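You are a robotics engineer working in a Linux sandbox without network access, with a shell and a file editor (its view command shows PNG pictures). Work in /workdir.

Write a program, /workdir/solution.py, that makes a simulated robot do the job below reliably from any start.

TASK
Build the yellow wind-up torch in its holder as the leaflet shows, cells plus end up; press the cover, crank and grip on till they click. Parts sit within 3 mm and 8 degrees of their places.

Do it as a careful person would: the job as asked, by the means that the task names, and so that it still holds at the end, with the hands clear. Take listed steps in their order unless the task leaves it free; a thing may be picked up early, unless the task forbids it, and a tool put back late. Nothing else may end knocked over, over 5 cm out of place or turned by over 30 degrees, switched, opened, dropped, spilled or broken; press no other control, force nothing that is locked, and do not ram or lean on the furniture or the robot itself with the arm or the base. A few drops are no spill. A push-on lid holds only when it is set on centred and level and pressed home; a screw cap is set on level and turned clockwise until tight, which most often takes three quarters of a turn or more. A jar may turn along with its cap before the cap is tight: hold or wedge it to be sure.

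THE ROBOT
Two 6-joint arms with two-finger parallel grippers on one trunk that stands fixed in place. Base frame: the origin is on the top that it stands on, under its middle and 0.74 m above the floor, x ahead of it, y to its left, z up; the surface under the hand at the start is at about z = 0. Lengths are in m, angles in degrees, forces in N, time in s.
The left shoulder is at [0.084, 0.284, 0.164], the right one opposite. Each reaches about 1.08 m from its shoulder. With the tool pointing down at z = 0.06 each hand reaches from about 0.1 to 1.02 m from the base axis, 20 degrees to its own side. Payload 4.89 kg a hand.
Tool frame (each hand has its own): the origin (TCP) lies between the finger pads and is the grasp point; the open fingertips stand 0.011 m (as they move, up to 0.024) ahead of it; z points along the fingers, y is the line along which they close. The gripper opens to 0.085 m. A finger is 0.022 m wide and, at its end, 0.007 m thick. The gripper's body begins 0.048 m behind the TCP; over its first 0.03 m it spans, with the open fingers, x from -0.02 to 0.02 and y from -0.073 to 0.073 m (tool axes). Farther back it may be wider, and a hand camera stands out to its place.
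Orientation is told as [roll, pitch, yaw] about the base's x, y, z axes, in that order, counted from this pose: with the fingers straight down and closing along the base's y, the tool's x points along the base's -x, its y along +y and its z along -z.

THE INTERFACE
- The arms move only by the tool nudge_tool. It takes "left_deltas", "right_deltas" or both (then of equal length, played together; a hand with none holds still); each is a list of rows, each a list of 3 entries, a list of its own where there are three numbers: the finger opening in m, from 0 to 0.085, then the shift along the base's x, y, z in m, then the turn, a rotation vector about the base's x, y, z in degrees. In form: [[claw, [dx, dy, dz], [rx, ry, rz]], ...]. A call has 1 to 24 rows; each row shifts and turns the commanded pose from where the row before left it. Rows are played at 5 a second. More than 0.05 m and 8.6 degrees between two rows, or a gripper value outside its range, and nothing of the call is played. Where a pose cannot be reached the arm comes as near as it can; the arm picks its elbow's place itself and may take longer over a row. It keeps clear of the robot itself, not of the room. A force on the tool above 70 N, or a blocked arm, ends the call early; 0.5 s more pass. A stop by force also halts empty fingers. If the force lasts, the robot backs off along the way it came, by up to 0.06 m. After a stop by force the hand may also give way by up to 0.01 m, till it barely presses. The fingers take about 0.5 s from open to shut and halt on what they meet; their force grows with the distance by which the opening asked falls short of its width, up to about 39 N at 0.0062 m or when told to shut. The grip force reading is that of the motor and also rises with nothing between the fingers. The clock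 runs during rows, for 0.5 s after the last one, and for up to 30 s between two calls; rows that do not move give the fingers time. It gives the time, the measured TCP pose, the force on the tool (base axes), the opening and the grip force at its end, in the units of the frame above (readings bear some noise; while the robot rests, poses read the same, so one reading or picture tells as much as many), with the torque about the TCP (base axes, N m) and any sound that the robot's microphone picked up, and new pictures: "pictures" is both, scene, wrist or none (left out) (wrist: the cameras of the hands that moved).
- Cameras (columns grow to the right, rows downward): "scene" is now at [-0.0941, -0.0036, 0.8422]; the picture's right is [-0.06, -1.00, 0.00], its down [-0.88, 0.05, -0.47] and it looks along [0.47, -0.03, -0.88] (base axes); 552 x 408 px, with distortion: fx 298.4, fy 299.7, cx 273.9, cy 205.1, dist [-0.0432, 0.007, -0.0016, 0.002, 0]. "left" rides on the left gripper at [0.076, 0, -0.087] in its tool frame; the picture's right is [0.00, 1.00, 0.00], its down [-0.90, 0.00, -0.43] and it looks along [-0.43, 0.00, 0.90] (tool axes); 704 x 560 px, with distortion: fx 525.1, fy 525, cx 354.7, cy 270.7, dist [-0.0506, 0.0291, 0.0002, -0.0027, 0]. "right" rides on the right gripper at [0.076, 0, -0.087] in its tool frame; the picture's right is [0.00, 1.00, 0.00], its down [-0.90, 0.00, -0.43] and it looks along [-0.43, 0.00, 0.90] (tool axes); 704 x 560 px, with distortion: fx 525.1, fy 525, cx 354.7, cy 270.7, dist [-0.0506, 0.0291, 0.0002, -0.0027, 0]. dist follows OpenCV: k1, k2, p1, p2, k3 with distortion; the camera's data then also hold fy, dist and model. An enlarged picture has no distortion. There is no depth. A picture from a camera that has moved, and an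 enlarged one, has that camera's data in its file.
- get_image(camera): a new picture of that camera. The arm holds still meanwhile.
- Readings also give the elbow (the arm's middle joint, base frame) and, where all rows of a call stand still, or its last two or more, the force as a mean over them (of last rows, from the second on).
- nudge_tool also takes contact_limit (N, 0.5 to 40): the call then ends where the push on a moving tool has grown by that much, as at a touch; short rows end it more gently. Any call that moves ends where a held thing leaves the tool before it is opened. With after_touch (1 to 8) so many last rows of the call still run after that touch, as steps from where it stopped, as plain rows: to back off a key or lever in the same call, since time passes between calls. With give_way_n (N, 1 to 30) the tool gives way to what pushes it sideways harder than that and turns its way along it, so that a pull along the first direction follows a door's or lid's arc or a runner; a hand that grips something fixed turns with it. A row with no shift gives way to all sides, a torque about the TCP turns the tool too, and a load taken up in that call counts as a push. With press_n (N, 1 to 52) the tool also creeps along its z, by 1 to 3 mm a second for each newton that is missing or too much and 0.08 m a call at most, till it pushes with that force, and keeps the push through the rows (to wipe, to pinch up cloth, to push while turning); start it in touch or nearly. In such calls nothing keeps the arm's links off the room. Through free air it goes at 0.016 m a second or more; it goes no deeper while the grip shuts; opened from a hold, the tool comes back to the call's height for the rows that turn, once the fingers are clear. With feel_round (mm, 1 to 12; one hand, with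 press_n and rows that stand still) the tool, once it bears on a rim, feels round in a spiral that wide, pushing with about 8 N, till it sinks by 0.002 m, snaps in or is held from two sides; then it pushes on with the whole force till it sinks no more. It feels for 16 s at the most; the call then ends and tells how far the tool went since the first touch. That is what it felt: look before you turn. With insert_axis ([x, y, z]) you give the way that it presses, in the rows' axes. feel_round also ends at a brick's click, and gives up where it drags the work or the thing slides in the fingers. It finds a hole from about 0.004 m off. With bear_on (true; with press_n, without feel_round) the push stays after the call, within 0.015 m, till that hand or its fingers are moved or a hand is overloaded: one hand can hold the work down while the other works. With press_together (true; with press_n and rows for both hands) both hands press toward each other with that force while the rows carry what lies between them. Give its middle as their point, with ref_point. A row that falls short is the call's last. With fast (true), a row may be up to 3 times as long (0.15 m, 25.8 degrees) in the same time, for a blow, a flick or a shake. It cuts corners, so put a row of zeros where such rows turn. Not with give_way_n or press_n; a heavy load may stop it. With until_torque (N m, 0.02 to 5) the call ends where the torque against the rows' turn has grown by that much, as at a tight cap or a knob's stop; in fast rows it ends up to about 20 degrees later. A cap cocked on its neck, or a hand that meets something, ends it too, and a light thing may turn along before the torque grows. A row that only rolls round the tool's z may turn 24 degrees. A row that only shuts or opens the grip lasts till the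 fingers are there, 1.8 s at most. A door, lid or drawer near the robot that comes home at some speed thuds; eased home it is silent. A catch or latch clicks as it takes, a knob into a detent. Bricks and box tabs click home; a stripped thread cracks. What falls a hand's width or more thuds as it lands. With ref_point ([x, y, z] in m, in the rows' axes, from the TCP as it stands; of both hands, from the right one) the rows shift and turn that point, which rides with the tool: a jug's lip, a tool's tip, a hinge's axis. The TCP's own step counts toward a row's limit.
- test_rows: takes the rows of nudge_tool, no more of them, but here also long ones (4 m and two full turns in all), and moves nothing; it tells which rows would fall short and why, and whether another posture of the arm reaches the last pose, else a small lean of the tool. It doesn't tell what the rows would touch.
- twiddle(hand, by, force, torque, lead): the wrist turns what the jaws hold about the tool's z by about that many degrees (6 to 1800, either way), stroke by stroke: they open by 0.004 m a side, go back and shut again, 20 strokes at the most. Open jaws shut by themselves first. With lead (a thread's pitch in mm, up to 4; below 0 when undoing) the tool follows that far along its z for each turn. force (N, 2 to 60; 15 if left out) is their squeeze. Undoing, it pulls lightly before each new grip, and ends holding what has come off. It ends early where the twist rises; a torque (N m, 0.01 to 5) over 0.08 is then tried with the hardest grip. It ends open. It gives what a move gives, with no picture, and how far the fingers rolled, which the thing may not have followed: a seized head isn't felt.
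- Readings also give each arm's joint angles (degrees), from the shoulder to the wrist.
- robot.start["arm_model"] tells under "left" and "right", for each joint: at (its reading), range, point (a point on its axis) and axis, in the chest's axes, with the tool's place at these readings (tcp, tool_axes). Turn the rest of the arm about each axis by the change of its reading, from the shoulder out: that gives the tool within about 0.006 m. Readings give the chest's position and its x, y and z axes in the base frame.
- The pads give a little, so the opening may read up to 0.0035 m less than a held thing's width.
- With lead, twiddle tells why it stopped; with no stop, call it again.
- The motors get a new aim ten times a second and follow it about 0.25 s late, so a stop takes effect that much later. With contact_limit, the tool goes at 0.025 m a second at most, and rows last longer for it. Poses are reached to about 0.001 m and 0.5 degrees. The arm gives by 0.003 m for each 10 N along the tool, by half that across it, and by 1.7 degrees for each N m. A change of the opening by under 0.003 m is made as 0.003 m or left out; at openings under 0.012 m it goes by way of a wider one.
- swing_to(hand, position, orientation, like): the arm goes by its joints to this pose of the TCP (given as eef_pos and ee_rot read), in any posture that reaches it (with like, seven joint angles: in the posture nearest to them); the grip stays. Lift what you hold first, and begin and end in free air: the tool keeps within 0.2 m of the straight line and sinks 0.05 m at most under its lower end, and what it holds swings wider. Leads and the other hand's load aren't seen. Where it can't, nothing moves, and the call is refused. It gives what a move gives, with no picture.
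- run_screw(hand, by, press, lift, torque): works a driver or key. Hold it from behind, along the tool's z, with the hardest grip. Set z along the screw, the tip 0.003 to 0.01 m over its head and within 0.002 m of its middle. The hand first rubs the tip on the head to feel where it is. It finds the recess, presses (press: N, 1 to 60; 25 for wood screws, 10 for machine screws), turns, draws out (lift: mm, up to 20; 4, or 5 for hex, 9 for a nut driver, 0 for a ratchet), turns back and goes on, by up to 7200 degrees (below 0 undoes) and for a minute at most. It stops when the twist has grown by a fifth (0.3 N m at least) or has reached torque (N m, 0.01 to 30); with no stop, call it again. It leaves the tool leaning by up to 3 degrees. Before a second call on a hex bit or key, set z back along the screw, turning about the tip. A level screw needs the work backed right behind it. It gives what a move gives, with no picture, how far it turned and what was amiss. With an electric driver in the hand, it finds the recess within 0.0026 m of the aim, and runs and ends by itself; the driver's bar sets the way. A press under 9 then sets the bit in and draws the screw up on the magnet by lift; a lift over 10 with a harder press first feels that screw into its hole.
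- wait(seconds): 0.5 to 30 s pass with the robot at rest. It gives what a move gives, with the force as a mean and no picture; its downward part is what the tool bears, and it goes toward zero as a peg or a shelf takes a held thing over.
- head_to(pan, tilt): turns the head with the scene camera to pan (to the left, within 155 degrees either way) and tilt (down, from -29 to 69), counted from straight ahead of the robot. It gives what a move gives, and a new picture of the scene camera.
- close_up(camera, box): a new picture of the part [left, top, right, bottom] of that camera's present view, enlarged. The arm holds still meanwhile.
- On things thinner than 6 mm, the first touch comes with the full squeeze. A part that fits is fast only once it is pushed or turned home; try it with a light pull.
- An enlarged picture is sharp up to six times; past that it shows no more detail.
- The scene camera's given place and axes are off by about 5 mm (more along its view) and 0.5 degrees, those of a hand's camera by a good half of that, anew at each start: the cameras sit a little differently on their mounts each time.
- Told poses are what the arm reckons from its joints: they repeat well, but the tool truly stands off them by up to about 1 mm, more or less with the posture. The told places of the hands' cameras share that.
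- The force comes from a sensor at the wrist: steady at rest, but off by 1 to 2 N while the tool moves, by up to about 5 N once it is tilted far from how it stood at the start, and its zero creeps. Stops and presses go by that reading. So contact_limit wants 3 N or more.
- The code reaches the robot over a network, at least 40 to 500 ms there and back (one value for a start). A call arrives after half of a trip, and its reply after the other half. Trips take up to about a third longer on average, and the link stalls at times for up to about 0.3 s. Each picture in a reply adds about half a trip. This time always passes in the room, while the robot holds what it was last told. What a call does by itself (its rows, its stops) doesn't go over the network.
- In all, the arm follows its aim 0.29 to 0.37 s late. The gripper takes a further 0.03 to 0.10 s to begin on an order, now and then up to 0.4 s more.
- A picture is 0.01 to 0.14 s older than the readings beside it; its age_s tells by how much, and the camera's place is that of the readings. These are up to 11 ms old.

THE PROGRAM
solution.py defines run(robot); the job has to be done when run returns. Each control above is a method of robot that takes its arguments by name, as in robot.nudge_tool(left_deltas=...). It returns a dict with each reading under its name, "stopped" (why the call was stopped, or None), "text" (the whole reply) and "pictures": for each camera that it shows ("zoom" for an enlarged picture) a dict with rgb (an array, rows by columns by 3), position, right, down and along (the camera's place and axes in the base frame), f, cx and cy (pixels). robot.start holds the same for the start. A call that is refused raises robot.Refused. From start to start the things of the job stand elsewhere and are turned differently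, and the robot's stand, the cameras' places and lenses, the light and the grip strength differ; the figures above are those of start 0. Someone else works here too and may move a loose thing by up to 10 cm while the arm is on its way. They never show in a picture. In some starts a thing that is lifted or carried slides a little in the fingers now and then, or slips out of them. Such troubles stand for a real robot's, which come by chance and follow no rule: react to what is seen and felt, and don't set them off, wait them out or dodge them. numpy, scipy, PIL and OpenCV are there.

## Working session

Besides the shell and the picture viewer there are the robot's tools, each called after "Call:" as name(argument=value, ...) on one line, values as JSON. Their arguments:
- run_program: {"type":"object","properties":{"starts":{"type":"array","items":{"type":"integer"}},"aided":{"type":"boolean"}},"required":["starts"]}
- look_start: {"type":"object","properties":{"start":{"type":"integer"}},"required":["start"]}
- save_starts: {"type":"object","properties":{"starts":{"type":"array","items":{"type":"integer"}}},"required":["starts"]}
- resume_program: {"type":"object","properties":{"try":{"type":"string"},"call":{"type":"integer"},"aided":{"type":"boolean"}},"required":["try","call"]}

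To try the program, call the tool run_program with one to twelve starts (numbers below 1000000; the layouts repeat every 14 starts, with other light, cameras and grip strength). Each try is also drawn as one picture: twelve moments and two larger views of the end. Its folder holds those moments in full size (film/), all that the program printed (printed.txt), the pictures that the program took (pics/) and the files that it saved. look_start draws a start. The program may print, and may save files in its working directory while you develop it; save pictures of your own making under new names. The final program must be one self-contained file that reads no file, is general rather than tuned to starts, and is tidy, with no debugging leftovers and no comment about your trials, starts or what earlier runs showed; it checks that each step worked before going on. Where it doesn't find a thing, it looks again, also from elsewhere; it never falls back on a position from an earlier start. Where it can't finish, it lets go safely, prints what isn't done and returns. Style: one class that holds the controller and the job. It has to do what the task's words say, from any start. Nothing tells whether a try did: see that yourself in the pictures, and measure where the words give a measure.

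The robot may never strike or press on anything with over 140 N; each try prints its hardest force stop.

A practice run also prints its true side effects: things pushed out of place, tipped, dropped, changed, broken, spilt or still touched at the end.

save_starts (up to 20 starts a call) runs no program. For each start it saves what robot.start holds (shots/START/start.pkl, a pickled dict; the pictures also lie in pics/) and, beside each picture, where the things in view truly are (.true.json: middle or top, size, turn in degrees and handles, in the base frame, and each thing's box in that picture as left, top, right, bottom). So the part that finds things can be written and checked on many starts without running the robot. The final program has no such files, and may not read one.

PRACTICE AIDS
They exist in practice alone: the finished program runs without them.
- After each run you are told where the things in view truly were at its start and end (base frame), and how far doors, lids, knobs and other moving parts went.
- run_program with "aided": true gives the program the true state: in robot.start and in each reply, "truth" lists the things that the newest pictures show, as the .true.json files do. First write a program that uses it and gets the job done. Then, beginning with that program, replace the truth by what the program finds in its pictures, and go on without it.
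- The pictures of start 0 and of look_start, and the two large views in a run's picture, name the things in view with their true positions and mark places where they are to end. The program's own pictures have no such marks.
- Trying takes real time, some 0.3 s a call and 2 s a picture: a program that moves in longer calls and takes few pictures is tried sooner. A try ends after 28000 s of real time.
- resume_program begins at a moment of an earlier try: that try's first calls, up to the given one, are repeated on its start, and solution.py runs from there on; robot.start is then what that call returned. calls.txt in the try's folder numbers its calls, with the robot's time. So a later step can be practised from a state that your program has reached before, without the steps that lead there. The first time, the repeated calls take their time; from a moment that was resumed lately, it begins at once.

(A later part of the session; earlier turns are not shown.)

Call:
run_program(starts=[14,15,16,18,21,27], aided=true)

```text
start 14: the program ran to its end; ended at 851 s after 537 calls; force stops 0; side effects: none; picture: runs/017_start14/film.png
truly, at the start (base frame, m): bottom case middle [0.267, 0.268, 0.016], turned -87.0 degrees; dynamo middle [0.151, 0.136, 0.01], turned -91.0 degrees; white gear middle [0.198, 0.127, 0.006], turned -83.0 degrees; blue gear middle [0.053, 0.172, 0.006], turned -63.0 degrees; switch board middle [0.004, -0.151, 0.018], turned -74.0 degrees; triple reflector middle [0.197, -0.217, 0.013], turned -111.0 degrees; flat lens middle [0.015, -0.189, 0.018], turned -74.0 degrees; top cover middle [0.267, -0.309, 0.014], turned -87.0 degrees; gear carton middle [0.53, 0.44, 0.065], turned -87.0 degrees; leaflet middle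 [0.427, 0.084, 0.133], turned -88.0 degrees; dynamo carton middle [0.54, -0.41, 0.05], turned -94.0 degrees
truly, at the end (base frame, m): top cover middle [0.165, -0.012, 0.033], turned -90.0 degrees; crank arm middle [0.075, -0.316, 0.008], turned -15.0 degrees; slotted rest middle [0.01, -0.17, 0.005], turned -74.0 degrees; dynamo carton middle [0.54, -0.41, 0.05], turned -94.0 degrees
truly, parts that move: sample box inner wall turns from 90 (shut) to 0 (open) degrees: 0 at the start, 0 to 0 on the way, 0 at the end; sample box wall top turns from 90 (shut) to 0 (open) degrees: -0 at the start, -0 to -0 on the way, -0 at the end; sample box right front ear turns from 90 (shut) to 0 (open) degrees: -0 at the start, -0 to -0 on the way, -0 at the end; sample box front wall turns from 90 (shut) to 0 (open) degrees: -0 at the start, -0 to -0 on the way, -0 at the end
FAILED RuntimeError('the crank could not be fitted') ['cover']

start 15: the program ran to its end; ended at 952 s after 573 calls; force stops 0; side effects: none; picture: runs/017_start15/film.png
truly, at the start (base frame, m): bottom case middle [0.281, 0.231, 0.016], turned -86.0 degrees; dynamo middle [0.07, 0.092, 0.01], turned -114.0 degrees; white gear middle [0.012, 0.142, 0.006], turned -120.0 degrees; blue gear middle [0.108, 0.167, 0.006], turned -85.0 degrees; switch board middle [0.045, -0.101, 0.018], turned -122.0 degrees; triple reflector middle [0.11, -0.221, 0.013], turned -100.0 degrees; flat lens middle [0.023, -0.135, 0.018], turned -122.0 degrees; top cover middle [0.231, -0.256, 0.014], turned -88.0 degrees; gear carton middle [0.53, 0.44, 0.065], turned -87.0 degrees; leaflet middle [0.428, 0.041, 0.133], turned -90.0 degrees; dynamo carton middle [0.54, -0.41, 0.05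], turned -94.0 degrees
truly, at the end (base frame, m): bottom case middle [0.165, -0.013, 0.024], turned -90.0 degrees; push button middle [0.165, -0.052, 0.042], turned -118.0 degrees; triple reflector middle [0.165, -0.067, 0.024], turned -90.0 degrees; top cover middle [0.165, -0.013, 0.033], turned -90.0 degrees; crank arm middle [0.169, -0.024, 0.054], turned -90.0 degrees; crank grip middle [0.169, -0.041, 0.061], turned 165.0 degrees
truly, parts that move: sample box inner wall turns from 90 (shut) to 0 (open) degrees: 0 at the start, 0 to 0 on the way, 0 at the end; sample box wall top turns from 90 (shut) to 0 (open) degrees: -0 at the start, -0 to -0 on the way, -0 at the end; sample box front wall turns from 90 (shut) to 0 (open) degrees: -0 at the start, -0 to -0 on the way, -0 at the end

start 16: the program ran to its end; ended at 839 s after 561 calls; force stops 0; side effects: none; picture: runs/017_start16/film.png
truly, at the start (base frame, m): bottom case middle [0.257, 0.267, 0.016], turned -82.0 degrees; short cell middle [0.277, 0.138, 0.009], turned -55.0 degrees; short cell middle [0.193, 0.216, 0.009], turned -40.0 degrees; short cell middle [0.18, 0.164, 0.009], turned -23.0 degrees; dynamo middle [0.109, 0.158, 0.01], turned -98.0 degrees; white gear middle [0.083, 0.228, 0.006], turned -72.0 degrees; blue gear middle [0.024, 0.133, 0.006], turned -103.0 degrees; switch board middle [0.043, -0.153, 0.018], turned -118.0 degrees; triple reflector middle [0.156, -0.229, 0.013], turned -83.0 degrees; flat lens middle [0.024, -0.188, 0.018], turned -118.0 degrees; top cover middle [0.252, -0.281, 0.014], turned -114.0 degrees; crank grip middle [0.096, -0.229, 0.008], turned -99.0 degrees; gear carton middle [0.53, 0.44, 0.065], turned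 -87.0 degrees; leaflet middle [0.44, -0.059, 0.133], turned -95.0 degrees; dynamo carton middle [0.54, -0.41, 0.05], turned -94.0 degrees
truly, at the end (base frame, m): bottom case middle [0.165, -0.013, 0.024], turned -90.0 degrees; push button middle [0.165, -0.052, 0.042], turned -27.0 degrees; triple reflector middle [0.165, -0.066, 0.024], turned -90.0 degrees; top cover middle [0.165, -0.013, 0.033], turned -90.0 degrees; crank arm middle [0.17, -0.024, 0.054], turned -90.0 degrees; crank grip middle [0.17, -0.041, 0.061], turned -129.0 degrees
truly, parts that move: sample box inner wall turns from 90 (shut) to 0 (open) degrees: 0 at the start, 0 to 0 on the way, 0 at the end

start 18: the program ran to its end; ended at 1001 s after 503 calls; force stops 0; side effects: wu cover is still touched; picture: runs/017_start18/film.png
truly, at the start (base frame, m): bottom case middle [0.031, -0.145, 0.016], turned 110.0 degrees; short cell middle [0.173, -0.162, 0.009], turned 53.0 degrees; short cell middle [0.133, -0.164, 0.009], turned 138.0 degrees; short cell middle [0.209, -0.127, 0.009], turned -157.0 degrees; dynamo middle [0.265, -0.029, 0.01], turned 98.0 degrees; white gear middle [0.187, -0.256, 0.006], turned 68.0 degrees; blue gear middle [0.312, -0.001, 0.006], turned 83.0 degrees; red gear middle [0.314, -0.246, 0.013], turned 76.0 degrees; switch board middle [0.306, 0.137, 0.018], turned 104.0 degrees; triple reflector middle [0.233, 0.241, 0.013], turned 71.0 degrees; flat lens middle [0.296, 0.176, 0.018], turned 104.0 degrees; top cover middle [0.043, 0.186, 0.014], turned 84.0 degrees; crank arm middle [0.3, 0.234, 0.008], turned 135.0 degrees; crank grip middle [0.114, 0.213, 0.008], turned 108.0 degrees; slotted rest middle [0.301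, 0.157, 0.005], turned 104.0 degrees
truly, at the end (base frame, m): bottom case middle [0.135, 0.012, 0.024], turned 90.0 degrees; short cell middle [0.151, 0.036, 0.02], turned 4.0 degrees; short cell middle [0.135, 0.037, 0.02], turned -172.0 degrees; short cell middle [0.119, 0.037, 0.02], turned 144.0 degrees; dynamo middle [0.143, -0.043, 0.021], turned 98.0 degrees; white gear middle [0.128, -0.03, 0.028], turned -142.0 degrees; blue gear middle [0.14, -0.012, 0.032], turned 123.0 degrees; red gear middle [0.131, 0.009, 0.043], turned -163.0 degrees; switch board middle [0.134, 0.052, 0.025], turned 89.0 degrees; push button middle [0.134, 0.052, 0.042], turned 48.0 degrees; triple reflector middle [0.135, 0.066, 0.024], turned 90.0 degrees; flat lens middle [0.134, 0.079, 0.025], turned 90.0 degrees; top cover middle [0.17, 0.228, 0.086], turned 175.0 degrees; crank arm middle [0.3, 0.234, 0.008], turned 135.0 degrees; crank grip middle [0.114, 0.213, 0.008], turned 108.0 degrees; slotted rest middle [0.301, 0.157, 0.005], turned 104.0 degrees
FAILED RuntimeError('the cover does not go in') ['reflector']

start 21: the program ran to its end; ended at 110 s after 49 calls; force stops 0; side effects: wu case is still touched; picture: runs/017_start21/film.png
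truly, at the start (base frame, m): bottom case middle [0.028, -0.251, 0.016], turned 78.0 degrees; dynamo middle [0.24, -0.035, 0.01], turned 78.0 degrees; white gear middle [0.169, -0.23, 0.006], turned 120.0 degrees; blue gear middle [0.3, -0.083, 0.006], turned 120.0 degrees; red gear middle [0.258, -0.264, 0.013], turned 109.0 degrees; switch board middle [0.254, 0.055, 0.018], turned 55.0 degrees; triple reflector middle [0.186, 0.199, 0.013], turned 90.0 degrees; flat lens middle [0.277, 0.087, 0.018], turned 55.0 degrees; top cover middle [0.034, 0.147, 0.014], turned 70.0 degrees; crank arm middle [0.137, 0.25, 0.008], turned 172.0 degrees; slotted rest middle [0.266, 0.071, 0.005], turned 55.0 degrees
truly, at the end (base frame, m): bottom case middle [0.2, 0.017, 0.087], turned 90.0 degrees; dynamo middle [0.24, -0.035, 0.01], turned 78.0 degrees; white gear middle [0.169, -0.23, 0.006], turned 120.0 degrees; red gear middle [0.258, -0.264, 0.013], turned 109.0 degrees; switch board middle [0.254, 0.055, 0.018], turned 55.0 degrees; triple reflector middle [0.186, 0.199, 0.013], turned 90.0 degrees; flat lens middle [0.277, 0.087, 0.018], turned 55.0 degrees; top cover middle [0.034, 0.147, 0.014], turned 70.0 degrees; crank arm middle [0.137, 0.25, 0.008], turned 172.0 degrees; slotted rest middle [0.266, 0.071, 0.005], turned 55.0 degrees; leaflet middle [-0.173, 0.051, 0.133], turned 86.0 degrees
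FAILED RuntimeError('the case does not go in') []

start 27: the program ran to its end; ended at 564 s after 351 calls; force stops 0; side effects: none; picture: runs/017_start27/film.png
truly, at the start (base frame, m): bottom case middle [0.323, 0.246, 0.016], turned -92.0 degrees; short cell middle [0.082, 0.079, 0.009], turned -100.0 degrees; short cell middle [0.309, 0.134, 0.009], turned -18.0 degrees; short cell middle [0.185, 0.214, 0.009], turned -15.0 degrees; dynamo middle [0.12, 0.167, 0.01], turned -93.0 degrees; white gear middle [0.246, 0.213, 0.006], turned -82.0 degrees; blue gear middle [0.073, 0.125, 0.006], turned -96.0 degrees; red gear middle [-0.003, 0.218, 0.013], turned -115.0 degrees; switch board middle [-0.003, -0.08, 0.018], turned -92.0 degrees; triple reflector middle [0.052, -0.169, 0.013], turned -86.0 degrees; flat lens middle [-0.005, -0.12, 0.018], turned -92.0 degrees; top cover middle [0.296, -0.249, 0.014], turned -131.0 degrees; crank arm middle [0.08, -0.229, 0.008], turned -40.0 degrees; crank grip middle [0.135, -0.311, 0.008], turned -65.0 degrees; leaflet middle [0.491, -0.044, 0.133], turned -93.0 degrees; gear carton middle [0.53, 0.44, 0.065], turned -87.0 degrees
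truly, at the end (base frame, m): bottom case middle [0.165, -0.012, 0.024], turned -90.0 degrees; dynamo middle [0.157, 0.042, 0.021], turned -43.0 degrees; white gear middle [0.192, 0.1, 0.006], turned 95.0 degrees; blue gear middle [0.073, 0.125, 0.006], turned -96.0 degrees; red gear middle [-0.003, 0.218, 0.013], turned -115.0 degrees; switch board middle [-0.003, -0.08, 0.018], turned -92.0 degrees; triple reflector middle [0.052, -0.169, 0.013], turned -86.0 degrees; flat lens middle [-0.005, -0.12, 0.018], turned -92.0 degrees; top cover middle [0.296, -0.249, 0.014], turned -131.0 degrees; crank arm middle [0.08, -0.229, 0.008], turned -40.0 degrees; crank grip middle [0.135, -0.311, 0.008], turned -65.0 degrees; slotted rest middle [-0.004, -0.1, 0.005], turned -92.0 degrees; leaflet middle [0.491, -0.044, 0.133], turned -93.0 degrees
FAILED RuntimeError('the white gear could not be fitted') ['dynamo']
```

```bash
cd /workdir; ls; wc -l src/*.py dv.py; cat lg.sh
```

```text
__pycache__
ba.py
build.sh
dev.py
dv.py
fitdev.py
geo.py
kin.py
lg.sh
main.py
mont.py
mv.py
pics
runs
shots
solution.py
src
start0
sv.py
tmp
vm.py
   63 src/10_head.py
  157 src/20_arm.py
  113 src/30_shapes.py
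  155 src/35_parts.py
  259 src/40_vision.py
  102 src/45_survey.py
  260 src/60_motion.py
  176 src/70_seeing.py
  277 src/80_job.py
   78 dv.py
 1640 total
#!/bin/sh
# usage: lg.sh rundir [pattern]
cut -c1-${W:-220} runs/$1/log.txt | grep -E "${2:-.}"
```

```bash
cd /workdir; cat src/10_head.py src/20_arm.py src/30_shapes.py
```

```text
"""Builds the wind-up torch in its holder, step by step as the leaflet shows.

Poses are 4 x 4 matrices in the base frame. A hand's frame has its origin at the TCP, z up along
the fingers and y along their closing line. One arm works while the other is parked out of the way.
"""
import itertools
from types import SimpleNamespace

import cv2
import numpy as np
from scipy import ndimage
from scipy.optimize import least_squares
from scipy.spatial.transform import Rotation

DEBUG = False
MM = 0.001
UP = np.array([0.0, 0.0, 1.0])
HANDS = ("left", "right")


def frame(position=(0, 0, 0), yaw=0.0, pitch=0.0, roll=0.0):
    pose = np.eye(4)
    pose[:3, :3] = Rotation.from_euler("xyz", [roll, pitch, yaw], degrees=True).as_matrix()
    pose[:3, 3] = position
    return pose


def moved(pose, shift):
    result = pose.copy()
    result[:3, 3] += shift
    return result


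def apply(pose, points):
    return np.asarray(points) @ pose[:3, :3].T + pose[:3, 3]


def inverse(pose):
    return np.linalg.inv(pose)


def yaw_of(pose):
    return np.degrees(np.arctan2(pose[1, 0], pose[0, 0]))


def tilt_of(pose):
    return np.degrees(np.arccos(np.clip(pose[2, 2], -1, 1)))


def wrapped(angle, period=360.0):
    return (angle + period / 2) % period - period / 2


def unit(vectors):
    return vectors / (np.linalg.norm(vectors, axis=-1, keepdims=True) + 1e-12)


def difference(pose, goal):
    """The shift and the rotation vector (degrees) that take pose to goal."""
    turn = Rotation.from_matrix(goal[:3, :3] @ pose[:3, :3].T).as_rotvec(degrees=True)
    return goal[:3, 3] - pose[:3, 3], turn


# The arms. The right one is described; the left one is its mirror image. A "state" of an arm is
# (x, y, z of the TCP, pitch of the last link, fifth joint, sixth joint): it fixes the posture too.

MIRROR = {"left": np.array([1.0, -1.0, 1.0]), "right": np.ones(3)}
ARM_BASE = np.array([0.06, -0.42, 0.164])
UPPER_ARM, FOREARM, WRIST_OFFSET, WRIST_LINK, HAND_LENGTH = 0.425, 0.392, 0.134, 0.1, 0.242
JOINT_LIMITS = np.array([[-165, -90, 6, -64.5, -165, -172], [165, 108, 161, 270, 165, 172]])
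PARKED = np.array([85.0, 0.0, 12.0, 12.0, 90.0, 0.0])
FULL_OPENING = 0.085
STIFFNESS = 3000.0
SHIFT_GRID, TURN_GRID = MM, 0.5
STILL = (np.zeros(3), np.zeros(3))

# Joint waypoints from the parked pose down to the middle of the table: wrist outward, wrist flipped.
WAY_OUT = {False: np.array([[42, 0, 58, 35, 90, 0], [52, 0, 128, 128, 90, 0]], float),
           True: np.array([[42, 0, 58, 35, 90, 0], [35, 0, 85, -62, -90, 0], [40, 0, 102, -62, -90, 0],
                           [41, 11, 114, -55, -90, 0]], float)}


def on_grid(values, grid):
    """The motors' aims come in whole steps; a step is taken only where it clearly helps."""
    return grid * np.sign(values) * np.floor(np.abs(values) / grid + 0.42)


def tip_depth(opening):
    """How far the fingertips stand beyond the TCP at an opening."""
    return np.sqrt(0.0572 ** 2 - (opening / 2 - 0.0052) ** 2) - 0.0330


def arm_links(hand, joints):
    """Capsules (from, to, radius) of the arm and the hand's poses, for rows of joint angles."""
    j = np.radians(np.atleast_2d(joints)).T[:, :, None]
    out = np.hstack([np.cos(j[0]), np.sin(j[0]), 0 * j[0]])
    side = np.cross(UP, out)

    def along(angle):
        return np.sin(angle) * out + np.cos(angle) * UP

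    base = ARM_BASE + 0 * out
    elbow = base + UPPER_ARM * along(j[1])
    wrist = elbow + FOREARM * along(j[1] + j[2])
    pitch = j[1] + j[2] - j[3]
    link = along(pitch + np.pi / 2)
    knuckle = wrist + WRIST_OFFSET * side
    flange = knuckle + WRIST_LINK * link
    z = np.sin(j[4]) * along(pitch) - np.cos(j[4]) * side
    x = np.cos(j[5]) * link - np.sin(j[5]) * np.cross(z, link)
    mirror = MIRROR[hand]
    poses = np.tile(np.eye(4), (len(out), 1, 1))
    poses[:, :3, :3] = np.stack([x, np.cross(z, x), z], axis=2) * np.outer(mirror, mirror)
    poses[:, :3, 3] = (flange - HAND_LENGTH * z) * mirror
    capsules = [(base, base + 0.145 * side, 0.066), (base + 0.138 * side, elbow + 0.138 * side, 0.052),
                (elbow + 0.005 * side, elbow + 0.16 * side, 0.062), (elbow, wrist, 0.046),
                (wrist - 0.015 * side, knuckle, 0.044), (knuckle - 0.02 * link, flange, 0.044),
                (flange + 0.02 * z, flange - 0.14 * z, 0.042)]
    return [(a * mirror, b * mirror, r) for a, b, r in capsules], poses


def state_from_joints(hand, joints):
    position = arm_links(hand, joints)[1][0, :3, 3]
    return np.array([*position, joints[1] + joints[2] - joints[3], joints[4], joints[5]])


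def joints_from_states(hand, states):
    """Rows of joint angles; NaN where a state is out of reach."""
    states = np.atleast_2d(states)
    x, y, z = (states[:, :3] * MIRROR[hand] - ARM_BASE).T
    pitch, fifth = np.radians(states[:, 3:5]).T
    lateral = WRIST_OFFSET + HAND_LENGTH * np.cos(fifth)
    with np.errstate(invalid="ignore"):
        out = np.sqrt(x * x + y * y - lateral ** 2)
        first = np.arctan2(y, x) - np.arctan2(lateral, out)
        out = out + HAND_LENGTH * np.sin(fifth) * np.sin(pitch) - WRIST_LINK * np.cos(pitch)
        up = z + HAND_LENGTH * np.sin(fifth) * np.cos(pitch) + WRIST_LINK * np.sin(pitch)
        bend = np.arccos((out ** 2 + up ** 2 - UPPER_ARM ** 2 - FOREARM ** 2) / (2 * UPPER_ARM * FOREARM))
    lean = np.arctan2(out, up) - np.arctan2(FOREARM * np.sin(bend), UPPER_ARM + FOREARM * np.cos(bend))
    joints = np.column_stack([np.degrees([first, lean, bend, lean + bend - pitch]).T, states[:, 4:]])
    joints[~((joints >= JOINT_LIMITS[0]) & (joints <= JOINT_LIMITS[1])).all(axis=1)] = np.nan
    return joints


def state_from_pose(hand, pose, flipped):
    """The state that reaches a pose with the wrist outward or, if flipped, folded inward."""
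    mirror = MIRROR[hand]
    x, _, z = (pose[:3, :3] * np.outer(mirror, mirror)).T
    flange = pose[:3, 3] * mirror + HAND_LENGTH * z - ARM_BASE
    first = np.arctan2(flange[1], flange[0]) - np.arcsin(min(1, WRIST_OFFSET / np.hypot(*flange[:2])))
    out = np.array([np.cos(first), np.sin(first), 0])
    side = np.cross(UP, out)
    fifth = np.arccos(-z @ side) * (-1 if flipped else 1)
    upright = (z + np.cos(fifth) * side) / np.sin(fifth)
    link = np.cross(side, upright)
    pitch = wrapped(np.degrees(np.arctan2(upright @ out, upright[2])) - 90) + 90
    sixth = -np.arctan2(x @ np.cross(z, link), x @ link)
    return np.array([*pose[:3, 3], pitch, np.degrees(fifth), np.degrees(sixth)])


def hand_spheres(opening):
    """Rows of x, y, z, radius in the hand's frame that cover the fingers, knuckles and camera."""
    tip, half = -tip_depth(opening), opening / 2
    spheres = [(-0.082, 0, 0.103, 0.03), (-0.05, 0, 0.125, 0.025), (0.036, 0, 0.1, 0.026)]
    coupler = np.linspace((half + 0.026, tip + 0.049), (0.058 + 0.04 * opening, 0.063 + 0.26 * opening), 4)
    for side in (-1, 1):
        spheres += [(x, side * (half + 0.0036), tip + z, 0.0042)
                    for x in (-0.0075, 0, 0.0075) for z in (0.0036, 0.013, 0.023)]
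        spheres += [(0, side * (half + 0.009), tip + 0.013, 0.007), (0, side * (half + 0.012), tip + 0.027, 0.009),
                    (0, side * 0.021, 0.073, 0.023)]
        spheres += [(x, side * y, z, 0.009) for x in (-0.007, 0.007) for y, z in [(half + 0.007, tip + 0.042), *coupler]]
    return np.array(spheres)


def way_up(pose):
    """The poses by which a hand leaves with a part: straight up at first, then back along its fingers."""
    lifted = moved(pose, 0.012 * UP)
    return [pose, lifted, lifted @ frame((0, 0, 0.038))]


def capsule_spheres(capsules, count=7):
    share = np.linspace(0, 1, count)[None, :, None]
    centres = np.concatenate([a[:, None] + share * (b - a)[:, None] for a, b, _ in capsules], axis=1)
    return centres, np.repeat([r for _, _, r in capsules], count)


def slab(pose, size, rounding=0.0, margin=0.0):
    """An obstacle: a box about a pose whose four upright edges are rounded."""
    return np.array([*inverse(pose)[:3].ravel(), *(np.array(size) / 2), rounding, margin])


def rod(start, end, radius, margin=0.0):
    start, end = np.array(start, float), np.array(end, float)
    pose = frame((start + end) / 2)
    pose[:3, :3] = Rotation.align_vectors([end - start], [UP])[0].as_matrix()
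    return slab(pose, (2 * radius, 2 * radius, np.linalg.norm(end - start)), radius, margin)


def slab_distances(slabs, points):
    """Signed distances, less the margins, of points (..., 3) from each slab: (..., slabs)."""
    slabs = np.asarray(slabs)
    into = slabs[:, :12].reshape(-1, 4)
    local = np.abs(points @ into[:, :3].T + into[:, 3]).reshape(*points.shape[:-1], len(slabs), 3)
    x, y, z = np.moveaxis(local - slabs[:, 12:15], -1, 0)
    x, y = x + slabs[:, 15], y + slabs[:, 15]
    flat = np.hypot(np.maximum(x, 0), np.maximum(y, 0)) + np.minimum(np.maximum(x, y), 0) - slabs[:, 15]
    return np.hypot(np.maximum(flat, 0), np.maximum(z, 0)) + np.minimum(np.maximum(flat, z), 0) - slabs[:, 16]


MAST = [rod((0, 0, 0), (0, 0, 0.058), 0.05, 0.006), rod((0, 0, 0), (0, 0, 0.09), 0.04, 0.006),
        slab(frame((-0.018, 0, 0.096)), (0.174, 0.053, 0.021), 0.004, 0.004),
        slab(frame((-0.075, 0, 0.11)), (0.066, 0.066, 0.04), 0.03, 0.008),
        rod((0, 0, 0.1), (-0.14, 0, 0.84), 0.018, 0.01), slab(frame((-0.13, 0, 0.87)), (0.16, 0.13, 0.12), 0, 0.01)]


def bay_round(holder):
    """The walls behind and beside the holder, which is bolted to the table, and the cartons along them."""
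    return [slab(holder @ frame((0, 0.57, 0)), (4, 0.2, 4), 0, 0.02), slab(holder @ frame((0.645, 0, 0)), (0.2, 4, 4), 0, 0.015),
            slab(holder @ frame((0, 0.39, 0)), (4, 0.22, 0.28), 0, 0.01),
            slab(holder @ frame((-1.2, 0.35, 0)), (1, 0.3, 0.6), 0, 0.01)]


# Shapes, given in mm. Each is a mesh: its edges (two ends and the two faces' normals) and triangles.

def circle(radius, count=36):
    angles = np.linspace(0, 2 * np.pi, count, endpoint=False)
    return radius * np.column_stack([np.cos(angles), np.sin(angles)])


def rectangle(length, width):
    return np.array([(1, 1), (-1, 1), (-1, -1), (1, -1)]) * (length / 2, width / 2)


def torch_outline(inset=0.0):
    corners = []
    for quarter, corner in enumerate(rectangle(145, 56)):
        radius = 6.0 if corner[0] > 0 else 14.0
        arc = np.roll(circle(max(radius - inset, 0.5), 24), -6 * quarter, axis=0)[:7]
        corners.append(corner - np.sign(corner) * max(radius, inset + 0.5) + arc)
    return np.vstack(corners)


def loft(levels, at=(0, 0)):
    """The skin over a series of (outline, height), running up the outside and on inward."""
    rings = MM * np.array([np.column_stack([outline + at, np.full(len(outline), z)]) for outline, z in levels])
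    ahead = np.roll(rings, -1, axis=1)
    normals = unit(unit(np.cross(ahead[1:] - rings[:-1], rings[1:] - ahead[:-1]) * 1e6))
    below = np.concatenate([0 * normals[:1] - UP, normals])
    above = np.concatenate([normals, 0 * normals[:1] - UP])
    edges = np.concatenate([np.stack([rings, ahead, below, above], axis=2),
                            np.stack([rings[:-1], rings[1:], np.roll(normals, 1, axis=1), normals], axis=2)])
    triangles = np.concatenate([np.stack([rings[:-1], ahead[:-1], ahead[1:]], axis=2),
                                np.stack([rings[:-1], ahead[1:], rings[1:]], axis=2)])
    return SimpleNamespace(edges=edges.reshape(-1, 4, 3), triangles=triangles.reshape(-1, 3, 3))


def prism(outline, low, high, at=(0, 0)):
    return loft([(outline, low), (outline, high), (0 * outline + outline.mean(axis=0), high)], at)


def lathe(profile, at=(0, 0), count=36):
    return loft([(circle(radius, count), z) for radius, z in profile], at)


def block(levels, at=(0, 0)):
    """A closed loft over rectangles, given as (length, width, height)."""
    levels = [*levels, (0, 0, levels[-1][2])]
    return loft([(rectangle(length, width), z) for length, width, z in levels], at)


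def joined(*shapes):
    return SimpleNamespace(edges=np.concatenate([shape.edges for shape in shapes]),
                           triangles=np.concatenate([shape.triangles for shape in shapes]))


def placed(shape, pose):
    edges = shape.edges @ pose[:3, :3].T
    edges[:, :2] += pose[:3, 3]
    return SimpleNamespace(edges=edges, triangles=apply(pose, shape.triangles))


def cogs(teeth, low, high, smooth=False):
    """A toothed wheel or, if smooth, the disc that it looks like from afar."""
    if smooth:
        return prism(circle(0.3 * teeth + 0.2), low, high)
    angles = 2 * np.pi / teeth * (np.arange(teeth)[:, None] + (-0.34, -0.14, 0.14, 0.34)).ravel()
    radii = 0.3 * teeth + np.tile((-0.55, 0.65, 0.65, -0.55), teeth)
    return prism(radii[:, None] * np.column_stack([np.cos(angles), np.sin(angles)]), low, high)


def without_edges(shape):
    return SimpleNamespace(edges=shape.edges[:0], triangles=shape.triangles)


def cloud_of(shape):
    """Points about 2 mm apart on a shape's creases, and more sparsely on its faces."""
    start, end, first, second = np.moveaxis(shape.edges, 1, 0)
    counts = np.ceil(np.linalg.norm(end - start, axis=1) / (2 * MM) * ((first * second).sum(axis=1) < 0.87))
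    points = [np.linspace(a, b, int(count) + 1) for a, b, count in zip(start, end, counts) if count]
    a, b, c = np.moveaxis(shape.triangles, 1, 0)
    areas = np.linalg.norm(np.cross(b - a, c - a), axis=1) / 2
    random = np.random.default_rng(0)
    faces = shape.triangles[random.choice(len(areas), int(areas.sum() / 12e-6), p=areas / areas.sum())]
    points = np.vstack([*points, np.einsum("ni,nij->nj", random.dirichlet([1, 1, 1], len(faces)), faces)])
    return points[np.unique(np.rint(points / MM), axis=0, return_index=True)[1]]


# A finger's pad, carrier and knuckle: half width, inner and outer face from the pad's face, height over
# the tip, and how the outer face slopes from there.
FINGER = np.array([(11, 0, 7.2, 0, 0), (7.5, 6, 10.2, 3.5, 470), (15, 0, 33, 33, 0)]) * MM


def finger_distances(points, narrowest, widest):
    """Signed distances of points in the hand's frame from the fingers, between two openings."""
    x, y, z = np.abs(points[:, :1]), np.abs(points[:, 1:2]), points[:, 2:] + tip_depth(narrowest)
    half_width, inner, outer, rise, slope = FINGER.T
    beyond = y - widest / 2 - outer - slope * np.maximum(z - rise, 0)
    gaps = np.stack([x - half_width, np.maximum(narrowest / 2 + inner - y, beyond), rise - z])
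    return (np.linalg.norm(np.maximum(gaps, 0), axis=0) + np.minimum(gaps.max(axis=0), 0)).min(axis=1)


def pads_shape(opening):
    half, tip = opening / MM / 2, -tip_depth(opening) / MM
    return joined(*(prism(rectangle(22, outer - inner), tip + 3.5, tip + 37.5, (-0.5, side * (half + (inner + outer) / 2)))
                    for side in (-1, 1) for inner, outer in ((0, 1.5), (1.5, 6.5))))


def finger_triangles(opening):
    half, tip = opening / MM / 2, -tip_depth(opening) / MM
    return np.concatenate([
        prism(rectangle(2 * half_width, outer - inner + 4 * (slope > 0)), tip + rise, 70,
              (0, side * (half + (inner + outer) / 2 + 2 * (slope > 0)))).triangles
        for half_width, inner, outer, rise, slope in FINGER / MM for side in (-1, 1)])
```

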